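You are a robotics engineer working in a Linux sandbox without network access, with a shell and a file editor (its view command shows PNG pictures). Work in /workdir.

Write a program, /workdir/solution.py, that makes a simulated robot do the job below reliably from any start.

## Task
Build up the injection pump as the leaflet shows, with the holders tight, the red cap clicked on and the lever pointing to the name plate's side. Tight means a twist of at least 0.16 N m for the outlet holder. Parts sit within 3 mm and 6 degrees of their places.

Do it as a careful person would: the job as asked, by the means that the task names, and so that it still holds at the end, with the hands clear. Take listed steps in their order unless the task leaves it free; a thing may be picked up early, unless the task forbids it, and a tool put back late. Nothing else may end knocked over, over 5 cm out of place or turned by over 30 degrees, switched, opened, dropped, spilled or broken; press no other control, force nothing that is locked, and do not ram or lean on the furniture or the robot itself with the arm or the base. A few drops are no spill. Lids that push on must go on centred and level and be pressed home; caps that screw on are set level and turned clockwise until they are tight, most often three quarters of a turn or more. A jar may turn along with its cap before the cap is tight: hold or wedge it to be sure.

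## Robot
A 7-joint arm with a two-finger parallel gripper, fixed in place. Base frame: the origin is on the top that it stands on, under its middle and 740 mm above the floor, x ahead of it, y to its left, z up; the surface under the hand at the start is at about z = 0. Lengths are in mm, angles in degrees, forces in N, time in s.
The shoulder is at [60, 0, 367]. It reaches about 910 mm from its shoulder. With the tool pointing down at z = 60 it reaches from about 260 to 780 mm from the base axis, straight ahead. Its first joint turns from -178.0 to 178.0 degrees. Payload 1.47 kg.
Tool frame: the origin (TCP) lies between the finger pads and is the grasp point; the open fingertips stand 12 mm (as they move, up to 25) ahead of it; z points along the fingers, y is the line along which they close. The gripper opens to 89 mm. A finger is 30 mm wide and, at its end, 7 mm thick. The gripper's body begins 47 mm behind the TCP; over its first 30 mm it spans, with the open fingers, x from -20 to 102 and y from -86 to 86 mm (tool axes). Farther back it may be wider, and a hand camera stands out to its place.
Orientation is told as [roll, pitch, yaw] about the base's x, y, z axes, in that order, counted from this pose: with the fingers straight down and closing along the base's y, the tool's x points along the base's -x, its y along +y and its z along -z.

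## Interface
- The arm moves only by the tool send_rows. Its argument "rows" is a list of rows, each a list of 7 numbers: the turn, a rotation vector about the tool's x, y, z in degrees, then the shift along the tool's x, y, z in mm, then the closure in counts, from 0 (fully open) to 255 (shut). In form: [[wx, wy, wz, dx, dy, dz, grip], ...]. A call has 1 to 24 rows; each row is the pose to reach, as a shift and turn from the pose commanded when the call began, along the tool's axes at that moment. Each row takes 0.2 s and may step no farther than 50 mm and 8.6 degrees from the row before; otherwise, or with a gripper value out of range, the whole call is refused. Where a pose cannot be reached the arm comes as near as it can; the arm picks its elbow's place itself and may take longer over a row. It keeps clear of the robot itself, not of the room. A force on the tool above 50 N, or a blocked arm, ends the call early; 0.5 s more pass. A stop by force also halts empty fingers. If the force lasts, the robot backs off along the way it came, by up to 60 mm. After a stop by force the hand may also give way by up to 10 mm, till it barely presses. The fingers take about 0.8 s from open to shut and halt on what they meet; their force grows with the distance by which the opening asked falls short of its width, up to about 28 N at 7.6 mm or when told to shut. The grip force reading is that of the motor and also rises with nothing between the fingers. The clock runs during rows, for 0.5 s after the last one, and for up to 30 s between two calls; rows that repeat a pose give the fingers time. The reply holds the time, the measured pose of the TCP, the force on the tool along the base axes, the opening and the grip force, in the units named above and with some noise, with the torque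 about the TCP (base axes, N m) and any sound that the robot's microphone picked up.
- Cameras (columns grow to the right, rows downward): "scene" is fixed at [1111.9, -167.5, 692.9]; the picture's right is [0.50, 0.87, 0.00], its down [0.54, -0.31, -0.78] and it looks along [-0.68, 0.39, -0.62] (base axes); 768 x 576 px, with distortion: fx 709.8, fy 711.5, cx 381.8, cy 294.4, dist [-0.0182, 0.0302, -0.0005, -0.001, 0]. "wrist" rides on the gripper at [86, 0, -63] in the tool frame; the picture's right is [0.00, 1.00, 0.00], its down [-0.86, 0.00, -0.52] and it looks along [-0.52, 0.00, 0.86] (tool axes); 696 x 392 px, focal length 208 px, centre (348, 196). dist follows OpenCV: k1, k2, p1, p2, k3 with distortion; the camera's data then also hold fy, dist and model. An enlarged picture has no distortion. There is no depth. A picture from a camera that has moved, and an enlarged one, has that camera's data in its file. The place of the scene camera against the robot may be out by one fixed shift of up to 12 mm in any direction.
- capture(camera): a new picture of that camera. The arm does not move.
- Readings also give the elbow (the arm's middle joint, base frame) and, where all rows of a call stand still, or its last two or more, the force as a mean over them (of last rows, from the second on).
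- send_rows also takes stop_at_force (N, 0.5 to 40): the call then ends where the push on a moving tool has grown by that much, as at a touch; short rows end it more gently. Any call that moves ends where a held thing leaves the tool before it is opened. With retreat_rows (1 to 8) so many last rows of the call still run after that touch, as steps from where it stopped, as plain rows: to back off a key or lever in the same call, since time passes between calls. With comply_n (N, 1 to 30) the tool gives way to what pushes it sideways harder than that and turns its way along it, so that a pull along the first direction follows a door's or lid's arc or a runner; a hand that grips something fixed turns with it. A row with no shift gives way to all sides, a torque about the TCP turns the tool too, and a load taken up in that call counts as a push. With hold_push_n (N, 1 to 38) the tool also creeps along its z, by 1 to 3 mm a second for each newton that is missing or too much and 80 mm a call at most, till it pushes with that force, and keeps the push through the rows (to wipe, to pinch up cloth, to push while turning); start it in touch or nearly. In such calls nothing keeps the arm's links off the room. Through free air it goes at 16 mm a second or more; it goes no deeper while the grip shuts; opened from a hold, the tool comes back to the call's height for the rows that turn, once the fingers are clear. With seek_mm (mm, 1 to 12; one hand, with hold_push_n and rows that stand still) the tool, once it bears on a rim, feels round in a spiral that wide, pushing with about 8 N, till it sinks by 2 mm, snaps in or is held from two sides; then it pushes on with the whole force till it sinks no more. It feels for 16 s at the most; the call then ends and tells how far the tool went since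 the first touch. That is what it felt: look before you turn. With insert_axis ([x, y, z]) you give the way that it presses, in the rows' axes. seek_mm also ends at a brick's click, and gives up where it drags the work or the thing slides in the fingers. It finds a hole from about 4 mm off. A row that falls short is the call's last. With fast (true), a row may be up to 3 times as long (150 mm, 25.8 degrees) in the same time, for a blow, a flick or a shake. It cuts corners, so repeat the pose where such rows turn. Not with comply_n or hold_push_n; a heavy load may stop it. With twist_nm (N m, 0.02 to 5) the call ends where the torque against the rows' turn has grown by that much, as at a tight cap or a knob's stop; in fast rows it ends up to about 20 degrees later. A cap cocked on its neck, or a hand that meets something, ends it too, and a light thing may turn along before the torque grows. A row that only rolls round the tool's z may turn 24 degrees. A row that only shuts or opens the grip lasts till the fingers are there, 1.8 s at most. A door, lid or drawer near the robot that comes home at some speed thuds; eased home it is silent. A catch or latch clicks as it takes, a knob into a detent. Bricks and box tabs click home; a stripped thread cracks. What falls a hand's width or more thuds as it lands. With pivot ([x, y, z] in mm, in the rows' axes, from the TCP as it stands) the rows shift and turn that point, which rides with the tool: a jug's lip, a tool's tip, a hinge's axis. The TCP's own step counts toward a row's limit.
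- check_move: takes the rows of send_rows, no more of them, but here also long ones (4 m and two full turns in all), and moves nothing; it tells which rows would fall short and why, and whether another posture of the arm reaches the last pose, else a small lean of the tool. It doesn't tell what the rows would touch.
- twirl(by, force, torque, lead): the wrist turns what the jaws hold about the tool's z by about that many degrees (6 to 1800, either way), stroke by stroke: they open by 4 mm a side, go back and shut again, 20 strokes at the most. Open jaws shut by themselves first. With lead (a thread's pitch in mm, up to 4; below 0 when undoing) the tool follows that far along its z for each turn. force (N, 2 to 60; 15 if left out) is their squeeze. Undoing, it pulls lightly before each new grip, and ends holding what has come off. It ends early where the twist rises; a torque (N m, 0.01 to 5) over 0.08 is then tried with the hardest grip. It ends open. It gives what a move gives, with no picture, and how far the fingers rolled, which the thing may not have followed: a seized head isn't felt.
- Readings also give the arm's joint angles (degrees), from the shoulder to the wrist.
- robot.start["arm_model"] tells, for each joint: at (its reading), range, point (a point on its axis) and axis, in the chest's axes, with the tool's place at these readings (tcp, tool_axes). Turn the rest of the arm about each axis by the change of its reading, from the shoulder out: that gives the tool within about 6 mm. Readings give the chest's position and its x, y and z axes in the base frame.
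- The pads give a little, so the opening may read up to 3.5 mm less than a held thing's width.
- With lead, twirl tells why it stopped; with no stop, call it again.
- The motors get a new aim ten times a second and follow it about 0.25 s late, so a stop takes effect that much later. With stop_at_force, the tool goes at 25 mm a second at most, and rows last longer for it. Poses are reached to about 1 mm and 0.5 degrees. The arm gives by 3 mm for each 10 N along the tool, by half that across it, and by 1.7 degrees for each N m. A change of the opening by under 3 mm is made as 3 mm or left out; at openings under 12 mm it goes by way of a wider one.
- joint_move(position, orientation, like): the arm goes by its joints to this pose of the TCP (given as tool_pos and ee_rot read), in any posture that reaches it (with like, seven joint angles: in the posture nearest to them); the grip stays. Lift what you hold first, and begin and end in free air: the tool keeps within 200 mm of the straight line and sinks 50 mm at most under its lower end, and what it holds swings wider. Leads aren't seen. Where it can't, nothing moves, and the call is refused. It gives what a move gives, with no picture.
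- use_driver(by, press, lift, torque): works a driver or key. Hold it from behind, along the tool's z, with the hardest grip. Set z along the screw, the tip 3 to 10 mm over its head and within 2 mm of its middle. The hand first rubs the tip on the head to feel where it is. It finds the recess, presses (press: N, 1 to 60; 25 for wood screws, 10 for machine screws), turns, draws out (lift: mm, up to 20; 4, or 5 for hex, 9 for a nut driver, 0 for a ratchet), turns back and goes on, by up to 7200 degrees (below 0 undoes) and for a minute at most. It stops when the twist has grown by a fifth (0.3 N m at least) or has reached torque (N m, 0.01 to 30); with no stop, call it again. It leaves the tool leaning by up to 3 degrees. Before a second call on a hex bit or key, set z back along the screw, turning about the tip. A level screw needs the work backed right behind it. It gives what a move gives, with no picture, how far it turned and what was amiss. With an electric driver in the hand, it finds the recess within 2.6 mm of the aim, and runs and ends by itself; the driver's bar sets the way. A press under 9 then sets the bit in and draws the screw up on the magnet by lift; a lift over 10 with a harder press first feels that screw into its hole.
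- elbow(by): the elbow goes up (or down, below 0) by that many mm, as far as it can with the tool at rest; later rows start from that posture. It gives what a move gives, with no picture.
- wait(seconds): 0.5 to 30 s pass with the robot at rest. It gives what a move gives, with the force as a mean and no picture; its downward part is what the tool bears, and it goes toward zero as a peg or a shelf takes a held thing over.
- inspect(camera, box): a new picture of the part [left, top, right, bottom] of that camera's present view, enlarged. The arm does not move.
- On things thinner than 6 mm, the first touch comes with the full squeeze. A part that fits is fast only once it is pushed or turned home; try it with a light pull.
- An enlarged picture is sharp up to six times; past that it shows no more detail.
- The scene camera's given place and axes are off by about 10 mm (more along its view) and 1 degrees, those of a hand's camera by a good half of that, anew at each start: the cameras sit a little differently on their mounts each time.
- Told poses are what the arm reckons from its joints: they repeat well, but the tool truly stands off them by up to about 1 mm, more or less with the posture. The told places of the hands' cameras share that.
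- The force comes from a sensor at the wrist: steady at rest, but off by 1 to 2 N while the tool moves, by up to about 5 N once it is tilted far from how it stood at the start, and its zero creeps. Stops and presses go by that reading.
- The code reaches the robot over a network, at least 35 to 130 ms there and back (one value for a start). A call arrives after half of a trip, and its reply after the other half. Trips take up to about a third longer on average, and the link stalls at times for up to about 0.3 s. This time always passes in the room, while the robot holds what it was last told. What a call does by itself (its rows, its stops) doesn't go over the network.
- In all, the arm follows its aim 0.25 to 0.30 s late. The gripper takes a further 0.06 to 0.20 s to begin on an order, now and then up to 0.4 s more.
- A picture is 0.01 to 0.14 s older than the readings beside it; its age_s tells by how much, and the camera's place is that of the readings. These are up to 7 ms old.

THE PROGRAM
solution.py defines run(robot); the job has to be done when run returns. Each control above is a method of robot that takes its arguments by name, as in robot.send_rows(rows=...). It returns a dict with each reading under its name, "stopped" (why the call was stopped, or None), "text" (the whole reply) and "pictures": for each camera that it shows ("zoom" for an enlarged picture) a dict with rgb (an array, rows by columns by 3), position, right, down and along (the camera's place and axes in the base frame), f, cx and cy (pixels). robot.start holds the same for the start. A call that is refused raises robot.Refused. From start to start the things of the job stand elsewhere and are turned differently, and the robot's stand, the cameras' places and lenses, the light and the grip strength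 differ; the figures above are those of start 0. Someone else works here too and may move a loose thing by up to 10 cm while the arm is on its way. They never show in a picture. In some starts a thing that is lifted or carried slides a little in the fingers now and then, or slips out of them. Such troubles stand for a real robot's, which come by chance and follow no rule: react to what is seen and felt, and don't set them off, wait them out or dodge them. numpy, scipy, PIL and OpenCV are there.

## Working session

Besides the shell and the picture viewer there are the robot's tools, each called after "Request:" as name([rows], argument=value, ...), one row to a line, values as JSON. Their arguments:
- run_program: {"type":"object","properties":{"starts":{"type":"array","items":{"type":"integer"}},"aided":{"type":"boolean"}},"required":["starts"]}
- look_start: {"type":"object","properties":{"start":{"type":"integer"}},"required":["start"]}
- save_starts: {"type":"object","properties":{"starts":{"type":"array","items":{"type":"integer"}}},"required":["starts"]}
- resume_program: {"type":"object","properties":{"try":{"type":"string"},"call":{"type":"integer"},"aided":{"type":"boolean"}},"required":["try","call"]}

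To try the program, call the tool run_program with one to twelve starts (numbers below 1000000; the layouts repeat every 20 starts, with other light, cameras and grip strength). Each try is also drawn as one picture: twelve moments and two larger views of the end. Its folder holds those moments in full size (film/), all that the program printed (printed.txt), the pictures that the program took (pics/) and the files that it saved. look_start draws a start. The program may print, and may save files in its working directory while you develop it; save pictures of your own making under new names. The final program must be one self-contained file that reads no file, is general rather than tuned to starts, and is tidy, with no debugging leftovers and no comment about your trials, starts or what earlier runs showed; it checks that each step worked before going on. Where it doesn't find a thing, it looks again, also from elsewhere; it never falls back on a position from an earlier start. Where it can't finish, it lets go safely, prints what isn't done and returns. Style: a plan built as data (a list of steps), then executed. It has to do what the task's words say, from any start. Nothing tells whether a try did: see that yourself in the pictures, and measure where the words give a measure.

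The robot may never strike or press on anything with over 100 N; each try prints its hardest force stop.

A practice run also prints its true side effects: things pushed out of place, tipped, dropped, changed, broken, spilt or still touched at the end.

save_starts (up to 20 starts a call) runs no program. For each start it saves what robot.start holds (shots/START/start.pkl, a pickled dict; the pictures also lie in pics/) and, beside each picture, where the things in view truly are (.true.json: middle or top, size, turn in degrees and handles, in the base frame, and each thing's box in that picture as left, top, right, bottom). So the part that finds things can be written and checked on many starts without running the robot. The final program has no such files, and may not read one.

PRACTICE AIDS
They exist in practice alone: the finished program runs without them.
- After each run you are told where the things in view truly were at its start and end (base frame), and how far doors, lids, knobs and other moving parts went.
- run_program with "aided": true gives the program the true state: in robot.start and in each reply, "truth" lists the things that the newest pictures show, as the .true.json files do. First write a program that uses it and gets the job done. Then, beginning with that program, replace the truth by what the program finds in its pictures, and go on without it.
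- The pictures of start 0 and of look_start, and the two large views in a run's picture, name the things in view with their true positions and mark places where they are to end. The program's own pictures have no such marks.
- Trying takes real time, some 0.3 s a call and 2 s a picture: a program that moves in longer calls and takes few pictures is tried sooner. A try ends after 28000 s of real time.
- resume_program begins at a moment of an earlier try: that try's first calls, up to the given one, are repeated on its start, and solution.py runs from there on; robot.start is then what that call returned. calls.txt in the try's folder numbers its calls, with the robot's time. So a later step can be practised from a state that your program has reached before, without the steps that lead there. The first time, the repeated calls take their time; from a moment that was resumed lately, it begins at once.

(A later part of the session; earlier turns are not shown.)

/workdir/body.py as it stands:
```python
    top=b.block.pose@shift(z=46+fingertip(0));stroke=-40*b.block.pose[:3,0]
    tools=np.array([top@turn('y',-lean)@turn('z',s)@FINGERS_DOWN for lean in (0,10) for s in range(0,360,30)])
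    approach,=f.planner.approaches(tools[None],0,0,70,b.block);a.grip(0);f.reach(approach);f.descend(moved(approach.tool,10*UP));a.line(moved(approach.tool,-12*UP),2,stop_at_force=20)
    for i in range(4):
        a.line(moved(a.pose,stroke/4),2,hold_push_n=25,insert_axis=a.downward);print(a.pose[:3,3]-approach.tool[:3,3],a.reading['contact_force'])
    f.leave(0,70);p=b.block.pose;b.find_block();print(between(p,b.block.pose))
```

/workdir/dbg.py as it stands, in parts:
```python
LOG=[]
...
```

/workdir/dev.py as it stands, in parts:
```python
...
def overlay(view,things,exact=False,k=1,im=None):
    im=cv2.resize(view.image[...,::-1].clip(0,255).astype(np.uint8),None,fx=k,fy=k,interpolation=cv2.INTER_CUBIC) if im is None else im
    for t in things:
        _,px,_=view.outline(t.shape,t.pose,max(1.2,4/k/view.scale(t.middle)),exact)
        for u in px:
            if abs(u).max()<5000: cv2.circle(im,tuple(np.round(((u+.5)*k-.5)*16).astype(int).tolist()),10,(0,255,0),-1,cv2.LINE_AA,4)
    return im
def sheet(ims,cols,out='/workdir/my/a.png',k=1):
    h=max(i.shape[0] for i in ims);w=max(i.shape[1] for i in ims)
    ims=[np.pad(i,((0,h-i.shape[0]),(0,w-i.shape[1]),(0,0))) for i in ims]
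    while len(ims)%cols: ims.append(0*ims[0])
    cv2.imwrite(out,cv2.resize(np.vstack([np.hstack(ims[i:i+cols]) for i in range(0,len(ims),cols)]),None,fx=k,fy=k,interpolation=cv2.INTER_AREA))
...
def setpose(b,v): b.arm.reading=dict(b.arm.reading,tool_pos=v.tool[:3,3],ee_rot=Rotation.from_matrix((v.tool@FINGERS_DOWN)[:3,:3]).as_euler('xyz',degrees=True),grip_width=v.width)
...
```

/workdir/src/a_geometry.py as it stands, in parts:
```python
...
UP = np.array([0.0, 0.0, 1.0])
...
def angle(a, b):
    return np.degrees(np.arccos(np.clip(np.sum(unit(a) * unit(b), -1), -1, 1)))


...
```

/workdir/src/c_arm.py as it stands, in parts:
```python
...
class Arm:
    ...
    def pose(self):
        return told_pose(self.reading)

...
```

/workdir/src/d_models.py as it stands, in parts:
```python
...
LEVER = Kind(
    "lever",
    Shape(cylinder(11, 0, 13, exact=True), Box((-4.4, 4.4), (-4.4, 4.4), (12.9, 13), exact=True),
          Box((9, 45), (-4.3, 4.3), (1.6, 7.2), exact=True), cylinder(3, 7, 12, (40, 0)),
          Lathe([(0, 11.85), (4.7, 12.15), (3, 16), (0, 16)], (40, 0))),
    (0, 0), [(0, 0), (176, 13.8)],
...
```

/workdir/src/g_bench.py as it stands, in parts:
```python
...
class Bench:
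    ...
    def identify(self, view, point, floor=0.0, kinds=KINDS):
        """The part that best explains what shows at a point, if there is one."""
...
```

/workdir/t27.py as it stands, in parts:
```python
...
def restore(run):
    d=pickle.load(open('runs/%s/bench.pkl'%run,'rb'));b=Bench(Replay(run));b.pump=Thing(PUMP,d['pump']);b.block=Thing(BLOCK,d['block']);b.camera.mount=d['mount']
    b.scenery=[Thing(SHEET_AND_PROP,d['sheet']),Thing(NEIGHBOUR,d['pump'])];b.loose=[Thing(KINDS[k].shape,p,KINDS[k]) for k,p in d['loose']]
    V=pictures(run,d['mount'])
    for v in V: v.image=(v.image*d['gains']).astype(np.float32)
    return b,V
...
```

Request:
run_program(starts=[120,121,123,124,126,127])

```text
start 120: the program ran to its end; ended at 1868 s after 1196 calls; force stops 0; side effects: none; picture: runs/025_start120/film.png
truly, at the start (base frame, mm): pumping element middle [610.0, 71.0, 26.0], turned 35.0 degrees; delivery valve middle [590.0, 325.0, 53.0], turned 0.0 degrees; delivery spring middle [590.0, 275.0, 57.0], turned 0.0 degrees; pumping element middle [754.0, 206.0, 26.0], turned 20.0 degrees; delivery valve middle [640.0, 325.0, 53.0], turned 0.0 degrees; delivery spring middle [640.0, 275.0, 57.0], turned 0.0 degrees; pumping element middle [441.0, 223.0, 26.0], turned -107.0 degrees; delivery valve middle [690.0, 325.0, 53.0], turned 0.0 degrees; delivery spring middle [690.0, 275.0, 57.0], turned 0.0 degrees; dipstick middle [751.0, 393.0, 8.0], turned -147.0 degrees; speed lever middle [194.0, 123.0, 8.0], turned 140.0 degrees; outlet holder middle [407.0, 44.0, 17.0], turned 89.0 degrees; outlet holder middle [311.0, 201.0, 17.0], turned 50.0 degrees; outlet holder middle [518.0, 408.0, 17.0], turned 94.0 degrees; breather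 cap middle [443.0, 427.0, 10.0], turned -33.0 degrees; pump parts block middle [640.0, 300.0, 27.0], turned 0.0 degrees
truly, at the end (base frame, mm): dipstick middle [751.0, 393.0, 8.0], turned -147.0 degrees; speed lever middle [468.0, 320.0, 88.0], turned 180.0 degrees; outlet holder middle [282.0, 325.0, 133.0], turned 144.0 degrees; outlet holder middle [340.0, 325.0, 133.0], turned -90.0 degrees; outlet holder middle [398.0, 325.0, 133.0], turned -59.0 degrees; breather cap middle [443.0, 427.0, 10.0], turned -33.0 degrees; leaflet middle [357.0, 597.0, 133.0], turned 3.0 degrees; pump parts block middle [640.0, 300.0, 27.0], turned 0.0 degrees; alternator middle [425.0, 872.0, 197.0], turned -160.0 degrees
lever: the lever is not home
lever: no lever is to be seen
lever: no lever is to be seen
lever: no lever is to be seen
lever: no lever is to be seen
lever: no lever is to be seen
Not done: lever, red cap, dipstick.

start 121: the program ran to its end; ended at 1229 s after 593 calls; force stops 0; side effects: none; picture: runs/025_start121/film.png
truly, at the start (base frame, mm): pumping element middle [567.0, 46.0, 26.0], turned -119.0 degrees; delivery valve middle [604.0, 289.0, 53.0], turned -4.0 degrees; delivery spring middle [600.0, 239.0, 57.0], turned -4.0 degrees; pumping element middle [495.0, 215.0, 26.0], turned 74.0 degrees; delivery valve middle [653.0, 285.0, 53.0], turned -4.0 degrees; delivery spring middle [649.0, 235.0, 57.0], turned -4.0 degrees; pumping element middle [554.0, 398.0, 26.0], turned 161.0 degrees; delivery valve middle [703.0, 281.0, 53.0], turned -4.0 degrees; delivery spring middle [699.0, 232.0, 57.0], turned -4.0 degrees; dipstick middle [675.0, 451.0, 8.0], turned 131.0 degrees; speed lever middle [733.0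, 446.0, 8.0], turned 155.0 degrees; outlet holder middle [218.0, 184.0, 17.0], turned -173.0 degrees; outlet holder middle [327.0, 199.0, 17.0], turned 24.0 degrees; outlet holder middle [445.0, 131.0, 17.0], turned -3.0 degrees; breather cap middle [506.0, 406.0, 10.0], turned -91.0 degrees
truly, at the end (base frame, mm): dipstick middle [228.0, 325.0, 60.0], turned 73.0 degrees; speed lever middle [468.0, 285.0, 79.0], turned -1.0 degrees; outlet holder middle [398.0, 325.0, 133.0], turned -88.0 degrees; outlet holder middle [340.0, 325.0, 133.0], turned -73.0 degrees; outlet holder middle [282.0, 325.0, 133.0], turned 120.0 degrees; breather cap middle [468.0, 345.0, 81.0], turned -120.0 degrees; leaflet middle [404.0, 557.0, 133.0], turned -5.0 degrees; pump parts block middle [651.0, 261.0, 27.0], turned -5.0 degrees
lever: the lever is not in its seat
The pump is built up.

start 123: the program ran to its end; ended at 1307 s after 611 calls; force stops 0; side effects: none; picture: runs/025_start123/film.png
truly, at the start (base frame, mm): pumping element middle [239.0, -363.0, 10.0], turned -89.0 degrees; delivery valve middle [330.0, -615.0, 53.0], turned -90.0 degrees; delivery spring middle [280.0, -615.0, 57.0], turned -90.0 degrees; pumping element middle [433.0, -745.0, 26.0], turned -93.0 degrees; delivery valve middle [331.0, -665.0, 53.0], turned -90.0 degrees; delivery spring middle [281.0, -665.0, 57.0], turned -90.0 degrees; pumping element middle [395.0, -533.0, 26.0], turned 38.0 degrees; delivery valve middle [331.0, -715.0, 53.0], turned -90.0 degrees; delivery spring middle [281.0, -715.0, 57.0], turned -90.0 degrees; dipstick middle [273.0, -551.0, 8.0], turned -89.0 degrees; speed lever middle [150.0, -351.0, 8.0], turned 80.0 degrees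; outlet holder middle [153.0, -452.0, 17.0], turned -73.0 degrees; outlet holder middle [49.0, -253.0, 17.0], turned 177.0 degrees; outlet holder middle [57.0, -574.0, 17.0], turned -90.0 degrees; breather cap middle [221.0, -223.0, 10.0], turned 177.0 degrees; pump parts block middle [306.0, -665.0, 27.0], turned -90.0 degrees
truly, at the end (base frame, mm): dipstick middle [325.0, -228.0, 60.0], turned -40.0 degrees; speed lever middle [285.0, -468.0, 79.0], turned -90.0 degrees; outlet holder middle [325.0, -282.0, 133.0], turned 15.0 degrees; outlet holder middle [325.0, -398.0, 133.0], turned -161.0 degrees; outlet holder middle [325.0, -340.0, 133.0], turned -161.0 degrees; breather cap middle [345.0, -468.0, 81.0], turned 147.0 degrees; leaflet middle [555.0, -483.0, 133.0], turned -94.0 degrees; pump parts block middle [305.0, -665.0, 27.0], turned -90.0 degrees; pump nut middle [300.0, -55.0, 90.0], turned -90.0 degrees
The pump is built up.

start 124: the program ran to its end; ended at 1243 s after 589 calls; force stops 0; side effects: none; picture: runs/025_start124/film.png
truly, at the start (base frame, mm): pumping element middle [457.0, 211.0, 26.0], turned -25.0 degrees; delivery valve middle [590.0, 325.0, 53.0], turned 0.0 degrees; delivery spring middle [590.0, 275.0, 57.0], turned 0.0 degrees; pumping element middle [637.0, 517.0, 26.0], turned -137.0 degrees; delivery valve middle [640.0, 325.0, 53.0], turned 0.0 degrees; delivery spring middle [640.0, 275.0, 57.0], turned 0.0 degrees; pumping element middle [639.0, 101.0, 26.0], turned 64.0 degrees; delivery valve middle [690.0, 325.0, 53.0], turned 0.0 degrees; delivery spring middle [690.0, 275.0, 57.0], turned 0.0 degrees; dipstick middle [747.0, 237.0, 8.0], turned -174.0 degrees; speed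 lever middle [553.0, 139.0, 8.0], turned 144.0 degrees; outlet holder middle [384.0, 191.0, 17.0], turned 79.0 degrees; outlet holder middle [259.0, 196.0, 17.0], turned 164.0 degrees; outlet holder middle [412.0, 404.0, 17.0], turned 171.0 degrees; breather cap middle [399.0, 109.0, 10.0], turned 46.0 degrees; leaflet middle [375.0, 570.0, 133.0], turned 1.0 degrees
truly, at the end (base frame, mm): dipstick middle [228.0, 325.0, 60.0], turned 74.0 degrees; speed lever middle [468.0, 285.0, 79.0], turned 0.0 degrees; outlet holder middle [282.0, 325.0, 133.0], turned 150.0 degrees; outlet holder middle [398.0, 325.0, 133.0], turned -74.0 degrees; outlet holder middle [340.0, 325.0, 133.0], turned -90.0 degrees; breather cap middle [468.0, 345.0, 81.0], turned -179.0 degrees; pump parts block middle [640.0, 300.0, 27.0], turned 0.0 degrees; leaflet middle [375.0, 570.0, 133.0], turned 1.0 degrees; pump nut middle [55.0, 300.0, 90.0], turned 0.0 degrees
The pump is built up.

start 126: the program ran to its end; ended at 1267 s after 608 calls; force stops 0; side effects: none; picture: runs/025_start126/film.png
truly, at the start (base frame, mm): pumping element middle [642.0, -51.0, 26.0], turned 165.0 degrees; delivery valve middle [601.0, -173.0, 53.0], turned -47.0 degrees; delivery spring middle [564.0, -206.0, 57.0], turned -47.0 degrees; pumping element middle [471.0, -206.0, 26.0], turned 109.0 degrees; delivery valve middle [635.0, -209.0, 53.0], turned -47.0 degrees; delivery spring middle [598.0, -243.0, 57.0], turned -47.0 degrees; pumping element middle [796.0, -109.0, 26.0], turned 49.0 degrees; delivery valve middle [669.0, -246.0, 53.0], turned -47.0 degrees; delivery spring middle [632.0, -280.0, 57.0], turned -47.0 degrees; dipstick middle [563.0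, -91.0, 8.0], turned 139.0 degrees; speed lever middle [305.0, -11.0, 8.0], turned -17.0 degrees; outlet holder middle [321.0, -245.0, 17.0], turned -153.0 degrees; outlet holder middle [439.0, -328.0, 17.0], turned -180.0 degrees; outlet holder middle [415.0, -88.0, 17.0], turned -170.0 degrees; breather cap middle [354.0, -45.0, 10.0], turned -121.0 degrees; leaflet middle [616.0, 173.0, 133.0], turned -43.0 degrees
truly, at the end (base frame, mm): dipstick middle [356.0, 104.0, 60.0], turned 30.0 degrees; speed lever middle [497.0, -94.0, 79.0], turned -45.0 degrees; outlet holder middle [476.0, -16.0, 133.0], turned -103.0 degrees; outlet holder middle [435.0, 25.0, 133.0], turned -119.0 degrees; outlet holder middle [394.0, 66.0, 133.0], turned -176.0 degrees; breather cap middle [540.0, -52.0, 81.0], turned 179.0 degrees; pump parts block middle [616.0, -226.0, 27.0], turned -47.0 degrees; leaflet middle [616.0, 173.0, 133.0], turned -43.0 degrees
The pump is built up.

start 127: the program ran to its end; ended at 1181 s after 583 calls; force stops 0; side effects: none; picture: runs/025_start127/film.png
truly, at the start (base frame, mm): pumping element middle [658.0, 111.0, 26.0], turned -56.0 degrees; delivery valve middle [640.0, 325.0, 53.0], turned 0.0 degrees; delivery spring middle [640.0, 275.0, 57.0], turned 0.0 degrees; pumping element middle [637.0, 171.0, 26.0], turned -105.0 degrees; delivery valve middle [690.0, 325.0, 53.0], turned 0.0 degrees; delivery spring middle [690.0, 275.0, 57.0], turned 0.0 degrees; pumping element middle [736.0, 483.0, 26.0], turned 174.0 degrees; delivery valve middle [740.0, 325.0, 53.0], turned 0.0 degrees; delivery spring middle [740.0, 275.0, 57.0], turned 0.0 degrees; dipstick middle [420.0, 218.0, 8.0],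 turned -89.0 degrees; speed lever middle [535.0, 85.0, 8.0], turned -149.0 degrees; outlet holder middle [285.0, 230.0, 17.0], turned -38.0 degrees; outlet holder middle [282.0, 135.0, 17.0], turned 32.0 degrees; outlet holder middle [384.0, 142.0, 17.0], turned -111.0 degrees; breather cap middle [493.0, 214.0, 10.0], turned -18.0 degrees; pump nut middle [105.0, 300.0, 90.0], turned 0.0 degrees
truly, at the end (base frame, mm): dipstick middle [278.0, 325.0, 60.0], turned 56.0 degrees; speed lever middle [518.0, 285.0, 79.0], turned 0.0 degrees; outlet holder middle [390.0, 325.0, 133.0], turned -75.0 degrees; outlet holder middle [448.0, 325.0, 133.0], turned -43.0 degrees; outlet holder middle [332.0, 325.0, 133.0], turned -163.0 degrees; breather cap middle [518.0, 345.0, 81.0], turned -2.0 degrees; pump parts block middle [690.0, 299.0, 27.0], turned 0.0 degrees; leaflet middle [449.0, 527.0, 133.0], turned 1.0 degrees; pump nut middle [105.0, 300.0, 90.0], turned 0.0 degrees; pump end plate middle [45.0, 300.0, 81.0], turned 0.0 degrees
The pump is built up.
```

```bash
cd /workdir && grep -n "== lever" runs/025_start120/log.txt | head -1; sed -n '/== lever/,$p' runs/025_start120/log.txt | head -40 | cut -c1-200; echo ------; sed -n '/== lever/,$p' runs/025_start121/log.txt | head -60 | cut -c1-200; grep -E "TROUBLE|drag|RELAY|refused|seek|not col" runs/025*/log.txt | cut -c1-200
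```

```text
163: 473 == lever t=1065
 473 == lever t=1065
 473 take lever [171.  97.   8.] direct cost 5.4 tilt 30/30 w22
 477 measure 0.59 [ 0.22 -0.45 -0.3  -0.08 -0.08  3.6 ]
 483 grip 22 22.1 [-0.61  0.01 -0.16  0.    0.26  0.57]
 484 bring 1.5 tilt 30 [ 41.  45.  -0.  82.  -9.  82. -16.]
 488 load [0.4  0.45 0.39] [ 2.14 -0.98  0.35  0.32  0.39 -0.36]
 489 pump 0.80 [-0.37 -0.32 -0.06  0.    0.01  0.04]
 494 lower stopped in row 6: the force on [ 0.86  0.76 15.67] [-0.1, 1.8, 1.5]
 495 seek stopped in row 6: it sank and bears again, or is held from two sides; the commanded pose is now the measured one [-0.9  -2.47  7.47]
 497 load [0.42 0.35 0.2 ] [-0.4   0.06  0.16  0.67  1.66  0.28]
 501 pump 0.69 [-0.24 -0.2   0.03  0.    0.01  0.  ]
 502 seated 0.48 [ 0.17  0.09  7.42 -1.01  1.8  -0.81]
 506 pump 0.48 [ 0.19 -0.25 -0.07  0.    0.    0.  ]
 515 press [-0.06  0.34 -1.7 ] [-0.1, -0.6, 1.6] d in row 17: the force on the tool changed by as much as was asked; the commanded pose now lies on the row's line, as far along as the tool got
 519 pump 0.46 [-0.19 -0.16  0.05  0.01  0.    0.02]
 520 seated 0.47 [ 0.21  0.19  7.32 -0.23  1.14 -0.64]
 520 TROUBLE the lever is not home
 524 pump 0.88 [ 0.26  0.58 -0.36  0.01  0.03 -0.04]
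 525 seated 0.20 [-0.27 -0.31  0.56 -0.53  0.01 -0.  ]
 525 not coloured
 528 pump 0.82 [ 0.35  0.31  0.02  0.01 -0.03  0.05]
 529 seated 0.81 [-0.05  0.28 -7.17  0.39  0.06  0.  ]
 532 pump 0.68 [ 0.49  0.41 -0.04  0.01 -0.02  0.03]
 533 seated 0.78 [-0.04  0.4  -7.11  0.53  0.01  0.  ]
 536 pump 0.67 [ 0.41  0.23 -0.02  0.01 -0.02  0.01]
 537 seated 0.80 [-0.09  0.48 -7.28  0.43  0.02  0.  ]
 540 pump 0.57 [ 0.15 -0.08 -0.1   0.01 -0.01  0.08]
 541 seated 0.43 [-0.49  0.16  5.79 -1.08 -0.2  -0.46]
 544 pump 0.56 [ 0.04  0.11 -0.1   0.01  0.01  0.03]
 545 seated 0.36 [ 0.07 -0.34  0.59 -1.36 -0.67 -0.  ]
 545 not coloured
 555 block 1.43 0.83
 594 examine dipstick [752. 393.   8.] 94 -> ('dipstick', '94', array([-0.1, -0.1, -0.1]))
 597 examine red cap [444. 428.   9.] 0 -> ('red cap', '0', array([-0.9, -0.3, -0.1]))
 675 == lever t=1294
 675 TROUBLE no lever is to be seen
 685 block 1.42 0.72
 724 examine dipstick [751. 393.   8.] 94 -> ('dipstick', '94', array([ 0.4, -0.4, -0. ]))
 727 examine red cap [444. 428.   9.] 0 -> ('red cap', '0', array([-0.5, -0.5, -0.1]))
 805 == lever t=1441
------
 439 == lever t=991
 439 take lever [732. 445.   8.] direct cost 5.8 tilt 30/30 w22
 443 measure 0.70 [-0.39 -0.64 -0.14  0.02 -0.03  1.59]
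 452 grip 22 22.0 [-0.35  0.34 -0.14  0.22  0.22  0.13]
 453 bring 1.3 tilt 30 [35. 47.  0. 79.  2. 84.  4.]
 457 load [0.51 0.36 0.3 ] [-0.09  0.22  0.44  2.15  0.73 -0.22]
 458 pump 0.77 [ 0.35  0.06  0.37  0.    0.02 -0.03]
 460 lower  [-0.07  0.13  0.73] [-1.9, -1.7, 2.9]
 464 pump 0.70 [0.26 0.06 0.63 0.   0.02 0.04]
 465 seated 0.34 [ 0.    0.23 -1.86 -0.23 -0.8  -0.3 ]
 465 TROUBLE the lever is not in its seat
 469 pump 0.88 [ 0.31  0.93 -0.27  0.02  0.   -0.09]
 470 seated 0.11 [-0.07  0.16 -1.22  0.02 -0.07 -0.  ]
 470 not coloured
 473 pump 0.81 [ 0.03  0.36  0.1   0.02 -0.02  0.01]
 474 seated 0.86 [-0.07  0.46 -7.33  0.52  0.02  0.  ]
 477 pump 0.77 [ 0.18 -0.09  0.02  0.02 -0.01  0.01]
 478 seated 0.79 [ 0.01  0.3  -6.86  0.61 -0.01  0.  ]
 481 pump 0.72 [ 0.22  0.14 -0.03  0.02 -0.02  0.04]
 482 seated 0.77 [ 0.04  0.33 -6.77  0.77 -0.03  0.  ]
 485 pump 0.66 [ 0.11 -0.28 -0.42  0.03 -0.02  0.13]
 486 seated 0.59 [-0.43  0.05  0.62  0.33  2.69 -0.4 ]
 489 pump 0.63 [ 0.19 -0.24 -0.1   0.04 -0.02  0.12]
 490 seated 0.36 [ 0.09 -0.79  1.13 -2.95  0.03 -0.  ]
 490 not coloured
 493 == lever t=1055
 493 == red cap t=1055
 493 take red cap [505. 406.   9.] direct cost 3.4 tilt 0/0 w29
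 497 measure 0.94 [ 0.15  0.08 -0.11  0.31  0.06 -0.01]
 501 grip 29 28.9 [-0.18 -0.14  0.15  0.2   0.11  0.31]
 502 bring 1.0 tilt 0 [ 55.  29. -16. 113.  12.  39. 151.]
 506 load [0.95] [ 0.06  0.22 -0.28  0.21 -0.04 -0.  ]
 507 pump 0.65 [ 0.21 -0.56  0.    0.02 -0.    0.  ]
 509 lower  [-0.02  0.04  1.41] [-1.2, 0.9, 2.4]
 513 pump 0.50 [ 0.16 -0.5  -0.47  0.01  0.01  0.02]
 514 seated 0.92 [ 0.09  0.08  1.96  0.33 -0.04 -0.  ]
 518 pump 0.72 [-0.   -0.69 -0.42  0.01  0.01 -0.  ]
 521 press [ 0.49  0.1  -1.62] [-11.1, -8.3, 27.9] , 1.0]] | heard: snap
 525 pump 0.65 [-0.09 -0.5  -0.61 -0.02  0.03 -0.04]
 526 seated 0.91 [ 0.17  0.4   0.94  0.31 -0.04  0.  ]
 526 == dipstick t=1102
 526 take dipstick [674. 451.   8.] RELAY cost 5.5 tilt 19/105 w6
 530 measure 0.90 [-0.03  0.12  0.03  0.03 -0.08  0.  ]
 536 grip 6 6.0 [-0.14  0.2   0.13  0.14  0.21  0.02]
 537 bring 1.0 tilt 12 [ 32.  15. -23. 150.  39.   6. 151.]
 540 load [0.67 0.61 0.35] [-0.76 -0.32  0.93 -0.56  0.14 -0.1 ]
 545 lower  [0.29 0.48 0.05] [-0.5, 0.5, -0.4]
 547 take dipstick [481.   5.   8.] direct cost 7.7 tilt 49/45 w13
 551 measure 0.79 [-0.39 -2.24  0.52 -1.5  -0.08 -0.1 ]
 554 grip 13 12.7 [ 0.2  -0.05  0.16 -0.02 -0.19  0.02]
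 555 bring 2.6 tilt 45 [ 87.  14.   0. 135. -44.  64. -31.]
 560 load [0.75] [-0.17 -0.44 -0.07 -0.86 -0.04  0.51]
 561 pump 0.68 [ 0.41  0.18 -0.15 -0.02  0.02 -0.08]
 564 lower  [-0.48  0.35  0.02] [-1.7, 1.3, 0.6]
 568 pump 0.65 [ 0.57  0.12 -0.24 -0.01 -0.   -0.1 ]
 569 seated 0.88 [ 0.08 -0.31  0.29 -0.4  -0.25  0.  ]
 572 pump 0.92 [ 0.57  0.43 -0.72 -0.02 -0.03 -0.03]
 573 seated 0.88 [ 0.05 -0.24  0.44 -0.04 -0.    0.  ]
 576 pump 0.85 [-0.02  0.71 -0.83  0.02 -0.01 -0.06]
 577 seated 0.82 [-0.09  0.15 -6.6   0.42  0.05  0.  ]
runs/025_start120/log.txt: 130 seek stopped in row 6: it sank and bears again, or is held from two sides; the commanded pose is now the measured one [ 0.06 -0.21 -7.93]
runs/025_start120/log.txt: 182 seek stopped in row 6: it sank and bears again, or is held from two sides; the commanded pose is now the measured one [-1.27  0.33  0.07]
runs/025_start120/log.txt: 356 seek None [-0.06 -0.43 -1.02]
runs/025_start120/log.txt: 439 refused [ 51.  69.  -0.  41. -24.  98. 139.] [ 33.  63.   0.  41.  21. 132.  24.]
runs/025_start120/log.txt: 495 seek stopped in row 6: it sank and bears again, or is held from two sides; the commanded pose is now the measured one [-0.9  -2.47  7.47]
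runs/025_start120/log.txt: 520 TROUBLE the lever is not home
runs/025_start120/log.txt: 525 not coloured
runs/025_start120/log.txt: 545 not coloured
runs/025_start120/log.txt: 675 TROUBLE no lever is to be seen
runs/025_start120/log.txt: 805 TROUBLE no lever is to be seen
runs/025_start120/log.txt: 935 TROUBLE no lever is to be seen
runs/025_start120/log.txt:1065 TROUBLE no lever is to be seen
runs/025_start120/log.txt:1195 TROUBLE no lever is to be seen
runs/025_start121/log.txt: 287 seek stopped in row 6: it sank and bears again, or is held from two sides; the commanded pose is now the measured one [-0.63  0.25 -1.01]
runs/025_start121/log.txt: 465 TROUBLE the lever is not in its seat
runs/025_start121/log.txt: 470 not coloured
runs/025_start121/log.txt: 490 not coloured
runs/025_start121/log.txt: 526 take dipstick [674. 451.   8.] RELAY cost 5.5 tilt 19/105 w6
runs/025_start123/log.txt: 156 seek stopped in row 6: it sank and bears again, or is held from two sides; the commanded pose is now the measured one [-0.03  0.68 -7.43]
runs/025_start123/log.txt: 531 take dipstick [ 273. -551.    8.] RELAY cost 5.5 tilt 19/75 w6
runs/025_start123/log.txt: 580 seek stopped in row 6: it sank and bears again, or is held from two sides; the commanded pose is now the measured one [ 0.1   0.22 -7.05]
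runs/025_start124/log.txt: 165 seek stopped in row 6: it sank and bears again, or is held from two sides; the commanded pose is now the measured one [-1.32 -0.44 -6.66]
runs/025_start124/log.txt: 307 seek stopped in row 6: it sank and bears again, or is held from two sides; the commanded pose is now the measured one [1.71 0.64 0.23]
runs/025_start124/log.txt: 521 take dipstick [748. 238.   8.] RELAY cost 5.0 tilt 11/105 w6
runs/025_start126/log.txt: 122 seek stopped in row 6: it sank and bears again, or is held from two sides; the commanded pose is now the measured one [-0.5  -0.41 -0.34]
runs/025_start126/log.txt: 148 seek None [-0.6   1.19 -7.58]
runs/025_start126/log.txt: 337 refused [  7.  -2.  -5. 144. 135. -25. -61.] [-21. -25.   3. 168. 103.  63.  38.]
runs/025_start126/log.txt: 337 refused [  7.  -2.  -5. 144. 135. -25. -61.] [ -7. -13.  -1. 156. 119.  19. -12.]
runs/025_start126/log.txt: 382 refused [-40.  25.   0. 128.  55.  17. -92.] [-36.   2.  -0. 153.  78.  79.  26.]
runs/025_start126/log.txt: 432 refused [ -39.   10.   -7.  150.   59.   25. -128.] [-37.  19.  -0. 129.  64.  88.  30.]
runs/025_start126/log.txt: 528 take dipstick [563. -90.   8.] RELAY cost 6.9 tilt 5/93 w64
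runs/025_start127/log.txt: 126 seek stopped in row 6: it sank and bears again, or is held from two sides; the commanded pose is now the measured one [-0.52  0.83 -6.47]
runs/025_start127/log.txt: 350 refused [ -17.  -14.   36.  156. -138.  -33.   23.] [ 57.  -5.   2. 153. -96.  29. -49.]
runs/025_start127/log.txt: 350 refused [ -17.  -14.   36.  156. -138.  -33.   23.] [  20.  -10.   19.  155. -117.   -2.  -13.]
runs/025_start127/log.txt: 510 seek stopped in row 6: it sank and bears again, or is held from two sides; the commanded pose is now the measured one [0.19 0.29 1.85]
```

View /workdir/runs/025_start120/film.png

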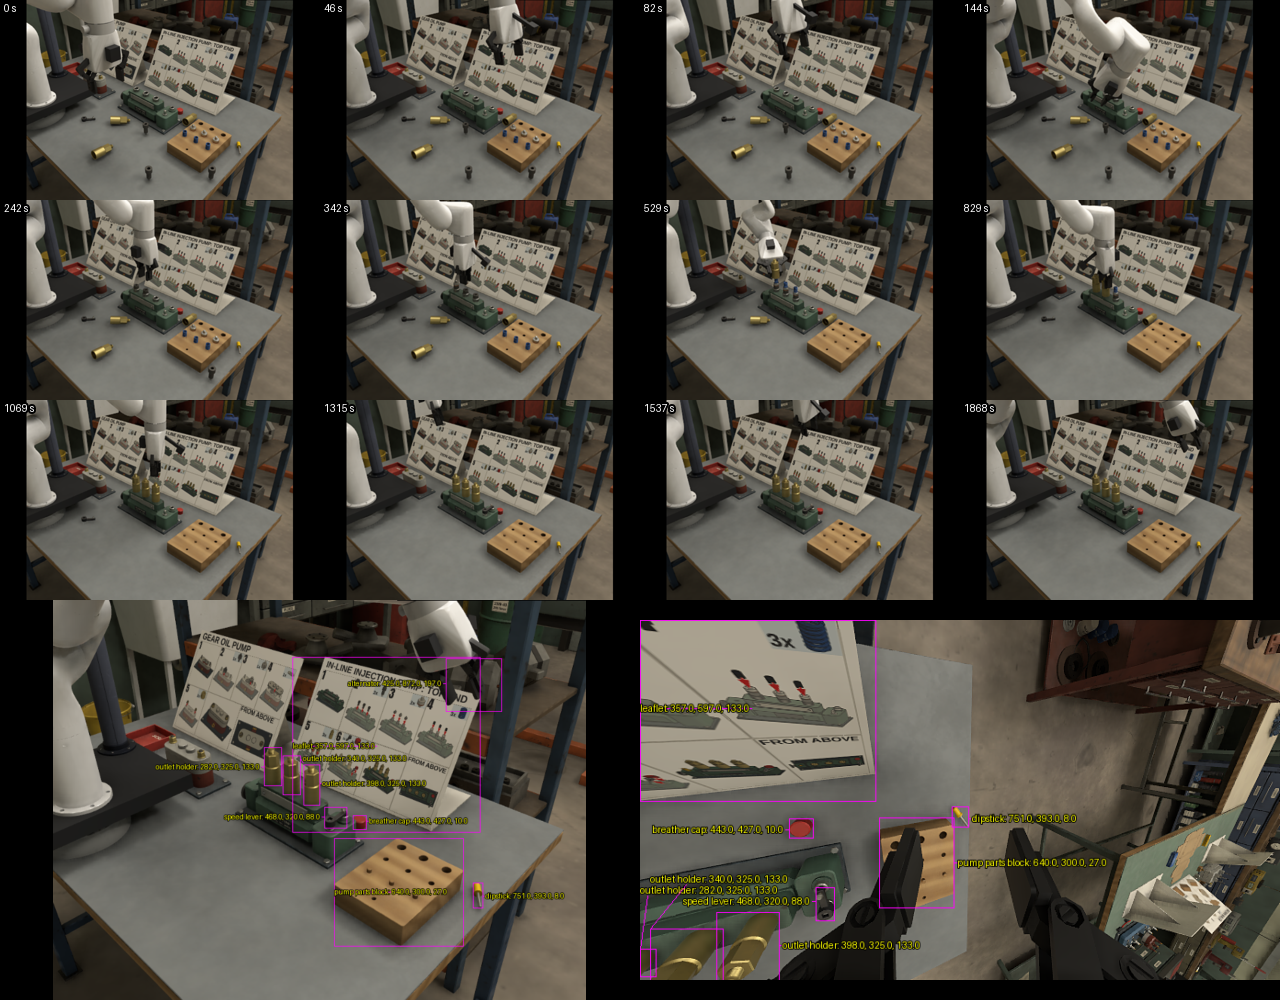

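```bash
cd /workdir && cat dev.py t29.py t27.py res.py; grep -n "lever" runs/025_start120/log.txt | head; grep -h "examine lever\|take lever" runs/02*/log.txt | cut -c1-150
```

```text
import pickle,time,json,glob,os,sys
for f in sorted(glob.glob('/workdir/src/[a-y]_*.py')): exec(compile(open(f).read(),f,'exec'))
np.set_printoptions(precision=2,suppress=True,linewidth=190)
exec(open('/workdir/dbg.py').read())
def campose(p): T=shift(*p['position']);T[:3,:3]=np.array([p['right'],p['down'],p['along']]).T;return T
def overlay(view,things,exact=False,k=1,im=None):
    im=cv2.resize(view.image[...,::-1].clip(0,255).astype(np.uint8),None,fx=k,fy=k,interpolation=cv2.INTER_CUBIC) if im is None else im
    for t in things:
        _,px,_=view.outline(t.shape,t.pose,max(1.2,4/k/view.scale(t.middle)),exact)
        for u in px:
            if abs(u).max()<5000: cv2.circle(im,tuple(np.round(((u+.5)*k-.5)*16).astype(int).tolist()),10,(0,255,0),-1,cv2.LINE_AA,4)
    return im
def sheet(ims,cols,out='/workdir/my/a.png',k=1):
    h=max(i.shape[0] for i in ims);w=max(i.shape[1] for i in ims)
    ims=[np.pad(i,((0,h-i.shape[0]),(0,w-i.shape[1]),(0,0))) for i in ims]
    while len(ims)%cols: ims.append(0*ims[0])
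    cv2.imwrite(out,cv2.resize(np.vstack([np.hstack(ims[i:i+cols]) for i in range(0,len(ims),cols)]),None,fx=k,fy=k,interpolation=cv2.INTER_AREA))
MOUNT0=np.eye(4);MOUNT0[:3,:3]=np.array([[0,1,0],[-.8556,0,-.5176],[-.5176,0,.8556]]).T;MOUNT0[:3,3]=86,0,-63
def oldview(f):
    p=pickle.load(open(f,'rb'));return View(p,told_pose(p)@MOUNT0@twist([3.269,0.784,8.275,-0.181,0.322,0.099]))
def truth(i):
    T=json.load(open('/workdir/shots/%d/pics/000_scene.true.json'%(i%20)))['things']
    for t in json.load(open('/workdir/shots/%d/pics/000_wrist.true.json'%(i%20)))['things']:
        if not any(u['name']==t['name'] and norm(np.subtract(u['centre'],t['centre']))<3 for u in T): T.append(t)
    return T
def trueblock(i):
    T=truth(i);V=[t for t in T if 'valve' in t['name']];c=np.mean([t['centre'] for t in V],0);assert len(V)==3
    return shift(*c[:2])@turn('z',V[0]['yaw'])@shift(0,-25)
def record(run):
    f=open(glob.glob('/workdir/runs/%s*/record.pkl'%run)[0],'rb');out=[]
    while True:
        try: out.append(pickle.load(f))
        except EOFError: break
    for n,k,r in out:
        if isinstance(r,dict):
            for p in r['pictures'].values(): p['png']=p.pop('rgb')
    return out
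def unpack(r): return dict(r,pictures={c:dict(p,rgb=cv2.imdecode(p['png'],1)) for c,p in r['pictures'].items()})
class End(BaseException): pass
class Replay:
    class Refused(Exception): pass
    def __init__(s,run,stop=10**9): s.rec=record(run); s.start=unpack(s.rec[0][2]); s.n=0; s.stop=stop
    def __getattr__(s,name):
        def f(**k):
            s.n+=1
            if s.n>=min(len(s.rec),s.stop): raise End()
            n,_,r=s.rec[s.n]
            if n!=name: raise End('diverged at %d: %s for %s'%(s.n,name,n))
            if isinstance(r,str): raise s.Refused(r)
            return unpack(r)
        return f
def pictures(run,mount=None):
    rec=record(run);s=rec[0][2];mount=inv(told_pose(s))@campose(s['pictures']['wrist']) if mount is None else mount;last=s;out=[]
    for i,(n,k,r) in enumerate(rec):
        if isinstance(r,dict) and 'tool_pos' in r: last=r
        if n=='inspect': v=View(unpack(r)['pictures']['zoom'],told_pose(last)@mount);v.call=i;v.tool=told_pose(last);v.width=last['grip_width'];out.append(v)
    return out
NAMES={'pumping element':ELEMENT,'delivery valve':VALVE,'delivery spring':SPRING,'outlet holder':HOLDER,'breather cap':CAP,'speed lever':LEVER,'dipstick':DIPSTICK}
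def setpose(b,v): b.arm.reading=dict(b.arm.reading,tool_pos=v.tool[:3,3],ee_rot=Rotation.from_matrix((v.tool@FINGERS_DOWN)[:3,:3]).as_euler('xyz',degrees=True),grip_width=v.width)
def compare(parts,i):
    T=[t for t in truth(i) if t['name'] in NAMES];out=[];left=list(parts);worst=0
    for t in T:
        c=[p for p in left if p.kind is NAMES[t['name']] and norm(p.middle-t['centre'])<8]
        if c: left.remove(c[0]);worst=max(worst,norm(c[0].middle-t['centre']))
        else: out.append('MISS %s %s'%(t['name'],t['centre']))
    return out+['EXTRA %s %s tilt %.0f'%(p.kind.name,p.middle.round(),angle(p.pose[:3,2],UP)) for p in left]+['worst %.1f'%worst]
def truepump(i):
    """nominal pump pose from the block and the known stand offsets"""
    B=trueblock(i);yaw=np.degrees(np.arctan2(B[1,0],B[0,0]));return B,yaw
from t27 import *
def views_at(run,calls):
    d=pickle.load(open('runs/%s/bench.pkl'%run,'rb'));V=pictures(run,d['mount']);return [[v for v in V if v.call==c][0] for c in calls]
def calls(run,name,what):
    out=[];on=False
    for l in open('runs/%s/log.txt'%run):
        w=l.split()
        if w[1]=='take': on=name in l
        if on and w[1]==what: out.append(int(w[0]))
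    return out
if __name__=='__main__':
  ims=[]
  for run,name,what in (('020_start9','lever','measure'),('020_start9','lever','load'),('020_start17','lever','load'),('020_start9','lever','seated'),('020_start16','spring','load'),('020_start11','spring','load')):
    v,=views_at(run,calls(run,name,what)[:1]);ims.append((255*(v.image[...,::-1].clip(0,255)/255)**.6).astype(np.uint8))
  sheet(ims,3,k=.9)
from dev import *
def restore(run):
    d=pickle.load(open('runs/%s/bench.pkl'%run,'rb'));b=Bench(Replay(run));b.pump=Thing(PUMP,d['pump']);b.block=Thing(BLOCK,d['block']);b.camera.mount=d['mount']
    b.scenery=[Thing(SHEET_AND_PROP,d['sheet']),Thing(NEIGHBOUR,d['pump'])];b.loose=[Thing(KINDS[k].shape,p,KINDS[k]) for k,p in d['loose']]
    V=pictures(run,d['mount'])
    for v in V: v.image=(v.image*d['gains']).astype(np.float32)
    return b,V
if __name__=='__main__':
  ims=[]
  for run,pt in (('018_start3',(239,-363,10)),('018_start6',(642,-51,26))):
    b,V=restore(run);pt=np.array(pt,float);b.loose=[p for p in b.loose if norm(p.middle-pt)>12]
    for v in V:
        if 42<v.call<80 and v.shows(pt[None],30)[0]:
            setpose(b,v);LOG.clear();r=b.identify(v,pt);print(run,v.call,'slant %.0f'%angle(v.eye-pt,UP),[('%s %.0f e%.2f l%.0f c%.2f w%.0f'%(p.kind.name[-5:],angle(p.pose[:3,2],UP),s.edges,s.length,s.colour,w)) for _,p,s,c,w in LOG])
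            u=v.project(pt).astype(int);im=overlay(v,[r] if r else [],k=3);im=np.pad(im,((200,200),(200,200),(0,0)));ims.append(im[3*u[1]+50:3*u[1]+350,3*u[0]+50:3*u[0]+350])
  sheet(ims,6)
"""python res.py RUN STATEFILE [body.py] -> builds solution.py that resumes with that state"""
import pickle,sys,os,glob
run,st=sys.argv[1:3];first=pickle.load(open('runs/%s/record.pkl'%run,'rb'))[2]
first={k:v for k,v in first.items() if k!='text'};first['pictures']={'wrist':{k:v for k,v in first['pictures']['wrist'].items() if k!='rgb'}}
d=pickle.load(open('runs/%s/%s.pkl'%(run,st),'rb'))
body=open(sys.argv[3]).read() if len(sys.argv)>3 else "    f.work();print('done',len(f.done))\n"
open('exp2.py','w').write('def run(robot):\n    f=revive(robot,*_pk.loads(%r));b=f.bench;a=f.arm;robot=a.robot\n'%pickle.dumps((first,d))+body)
os.system('sh build.sh exp2.py')
15: 102 examine lever [194. 122.   8.] 0 -> ('lever', '0', array([-23.4, -25.2,  -0. ]))
163: 473 == lever t=1065
164: 473 take lever [171.  97.   8.] direct cost 5.4 tilt 30/30 w22
179: 520 TROUBLE the lever is not home
197: 675 == lever t=1294
198: 675 TROUBLE no lever is to be seen
202: 805 == lever t=1441
203: 805 TROUBLE no lever is to be seen
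207: 935 == lever t=1585
208: 935 TROUBLE no lever is to be seen
  83 examine lever [498.  60.   8.] 0 -> ('lever', '0', array([-0.3, -0.5, -0.1]))
 612 examine lever [498.  60.   8.] 0 -> ('lever', '0', array([-0.7, -0.2, -0. ]))
  94 examine lever [473. 193.   8.] 0 -> ('lever', '0', array([ 1.9, -0.8, -0.1]))
 101 examine lever [342. 227.   8.] 0 -> ('lever', '0', array([ 0.2,  0.3, -0.1]))
 472 take lever [343. 227.   8.] direct cost 3.4 tilt 0/0 w22
 554 take lever [570. -15.   8.] direct cost 3.7 tilt 0/0 w22
 593 take lever [638.  -6.   8.] direct cost 3.8 tilt 0/0 w22
 100 examine lever [ 162. -628.    8.] 0 -> ('lever', '0', array([-0.6, -0.6, -0. ]))
 475 take lever [ 162. -629.    8.] direct cost 3.5 tilt 0/0 w22
  92 examine lever [434.  93.   8.] 0 -> ('lever', '0', array([ 0.3, -0.8, -0.1]))
 387 examine lever [434.  92.   8.] 0 -> ('lever', '0', array([ 1. ,  0.1, -0.1]))
 516 examine lever [434.  92.   8.] 0 -> ('lever', '0', array([ 1. ,  0.3, -0. ]))
 628 examine lever [434.  92.   8.] 0 -> ('lever', '0', array([ 0.5, -0.2, -0. ]))
 105 examine lever [320.  54.   8.] 0 -> ('lever', '0', array([ 0.4, -1.4, -0.1]))
 480 take lever [320.  53.   8.] direct cost 3.5 tilt 0/0 w22
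 564 take lever [460. 126.   8.] direct cost 3.6 tilt 0/0 w22
 646 take lever [460. 126.   8.] direct cost 3.6 tilt 0/0 w22
  89 examine lever [ 436. -334.    8.] 0 -> ('lever', '0', array([-0.4, -0.3, -0.1]))
 484 take lever [ 435. -334.    8.] direct cost 3.8 tilt 0/0 w22
  93 examine lever [221. 431.   8.] 0 -> ('lever', '0', array([ 0.2, -0.3, -0. ]))
 454 take lever [221. 431.   8.] direct cost 3.9 tilt 0/0 w22
  83 examine lever [498.  59.   8.] 0 -> ('lever', '0', array([-0.8, -0.4,  0. ]))
 608 take lever [497.  59.   8.] direct cost 3.9 tilt 0/0 w22
 104 examine lever [337. 209.   8.] 0 -> ('lever', '0', array([0.1, 0.1, 0. ]))
 472 take lever [337. 209.   8.] direct cost 3.8 tilt 0/0 w22
  96 examine lever [554. 216.   8.] 0 -> ('lever', '0', array([ 0.2, -1.1,  0. ]))
1196 take lever [554. 215.   8.] direct cost 5.5 tilt 15/15 w22
 102 examine lever [194. 122.   8.] 0 -> ('lever', '0', array([-23.4, -25.2,  -0. ]))
 473 take lever [171.  97.   8.] direct cost 5.4 tilt 30/30 w22
  79 examine lever [732. 445.   8.] 0 -> ('lever', '0', array([-0.2,  0.4, -0. ]))
 439 take lever [732. 445.   8.] direct cost 5.8 tilt 30/30 w22
  99 examine lever [ 148. -351.    8.] 0 -> ('lever', '0', array([0.5, 0.4, 0. ]))
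 458 take lever [ 149. -351.    8.] direct cost 4.3 tilt 0/0 w22
  85 examine lever [554. 139.   8.] 0 -> ('lever', '0', array([-1. ,  0.6, -0. ]))
 454 take lever [553. 140.   8.] direct cost 3.8 tilt 0/0 w22
 103 examine lever [306. -11.   8.] 0 -> ('lever', '0', array([-0.2,  0.4,  0. ]))
 461 take lever [306. -10.   8.] direct cost 4.4 tilt 15/15 w22
  88 examine lever [536.  83.   8.] 0 -> ('lever', '0', array([-0.8,  0.1,  0. ]))
 470 take lever [535.  83.   8.] direct cost 3.9 tilt 0/0 w22
```

```bash
cd /workdir && cat > t40.py <<'E'
from t29 import *
run='025_start120'
b,V=restore(run)
ims=[]
for c in (102,477,488,502):
    v=[v for v in V if v.call==c][0]
    ims.append((255*(v.image[...,::-1].clip(0,255)/255)**.6).astype(np.uint8))
v=[v for v in V if v.call==102][0];setpose(b,v)
lv=[p for p in b.loose if p.kind is LEVER][0];b.loose.remove(lv);LOG.clear()
r=b.identify(v,np.array([194.,122,8]))
for _,p,s,c,w in LOG: print(p.kind.name,p.middle,'%.0f'%angle(p.pose[:3,2],UP),s,c,w)
ims.append(overlay(v,[lv]))
sheet(ims,2,k=1)
E
OMP_NUM_THREADS=1 python t40.py
```

```text
Traceback (most recent call last):
  File "/workdir/t40.py", line 6, in <module>
    v=[v for v in V if v.call==c][0]
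      ~~~~~~~~~~~~~~~~~~~~~~~~~~~^^^
IndexError: list index out of range
```

View /workdir/my/a.png

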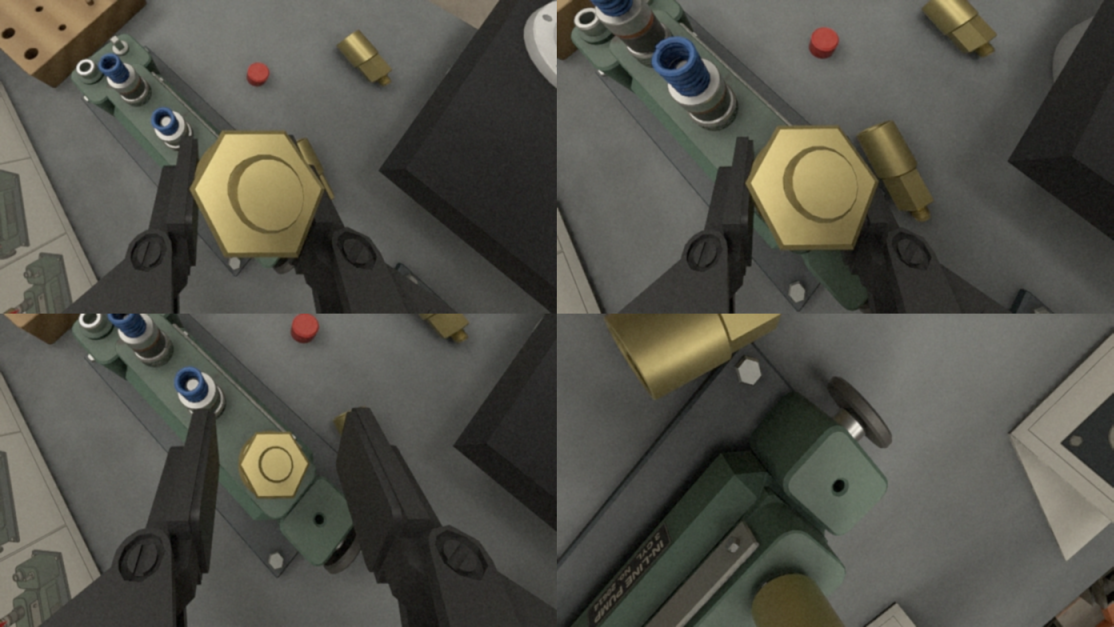

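```bash
cd /workdir && python - <<'E'
s=open('dev.py').read()
s=s.replace("    for i,(n,k,r) in enumerate(rec):\n        if isinstance(r,dict) and 'tool_pos' in r","    for i,(n,k,r) in enumerate([e for e in rec if not isinstance(e[2],str)]):\n        if isinstance(r,dict) and 'tool_pos' in r")
open('dev.py','w').write(s)
E
OMP_NUM_THREADS=1 python t40.py
```

```text
pumping element [203.08 128.85  25.97] 0 Evidence(shown=np.float64(1.0), length=np.float64(262.5), edges=np.float64(0.3540594463830923), colour=np.float32(0.92530304)) True -6.550139570347482
pumping element [211.11 140.26  26.  ] 180 Evidence(shown=np.float64(1.0), length=np.float64(193.5), edges=np.float64(0.29005153125879257), colour=np.float32(0.9433391)) True -10.142847675708369
pumping element [197.3  125.33   9.41] 82 Evidence(shown=np.float64(1.0), length=np.float64(219.0), edges=np.float64(0.38502089789641303), colour=np.float32(0.90058255)) True 0.6260925292550579
delivery valve [186.46 113.66  11.49] 90 Evidence(shown=np.float64(1.0), length=np.float64(162.0), edges=np.float64(0.2700358473487032), colour=np.float32(0.89868176)) True -16.88764577761513
delivery valve [183.8  110.19  13.64] 50 Evidence(shown=np.float64(1.0), length=np.float64(201.0), edges=np.float64(0.4809650671077476), colour=np.float32(0.89249915)) True 11.503297825223152
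delivery valve [182.87 110.59  12.97] 131 Evidence(shown=np.float64(1.0), length=np.float64(139.5), edges=np.float64(0.4644686135353484), colour=np.float32(0.89547926)) True 6.690346074455178
lever [193.3  122.84   8.01] 0 Evidence(shown=np.float64(1.0), length=np.float64(255.0), edges=np.float64(0.6923936546042139), colour=np.float32(0.88646454)) True 75.00204027180695
lever [196.14 119.95   4.59] 176 Evidence(shown=np.float64(1.0), length=np.float64(187.5), edges=np.float64(0.4267716674889404), colour=np.float32(0.9248878)) True 5.0603423675151395
```

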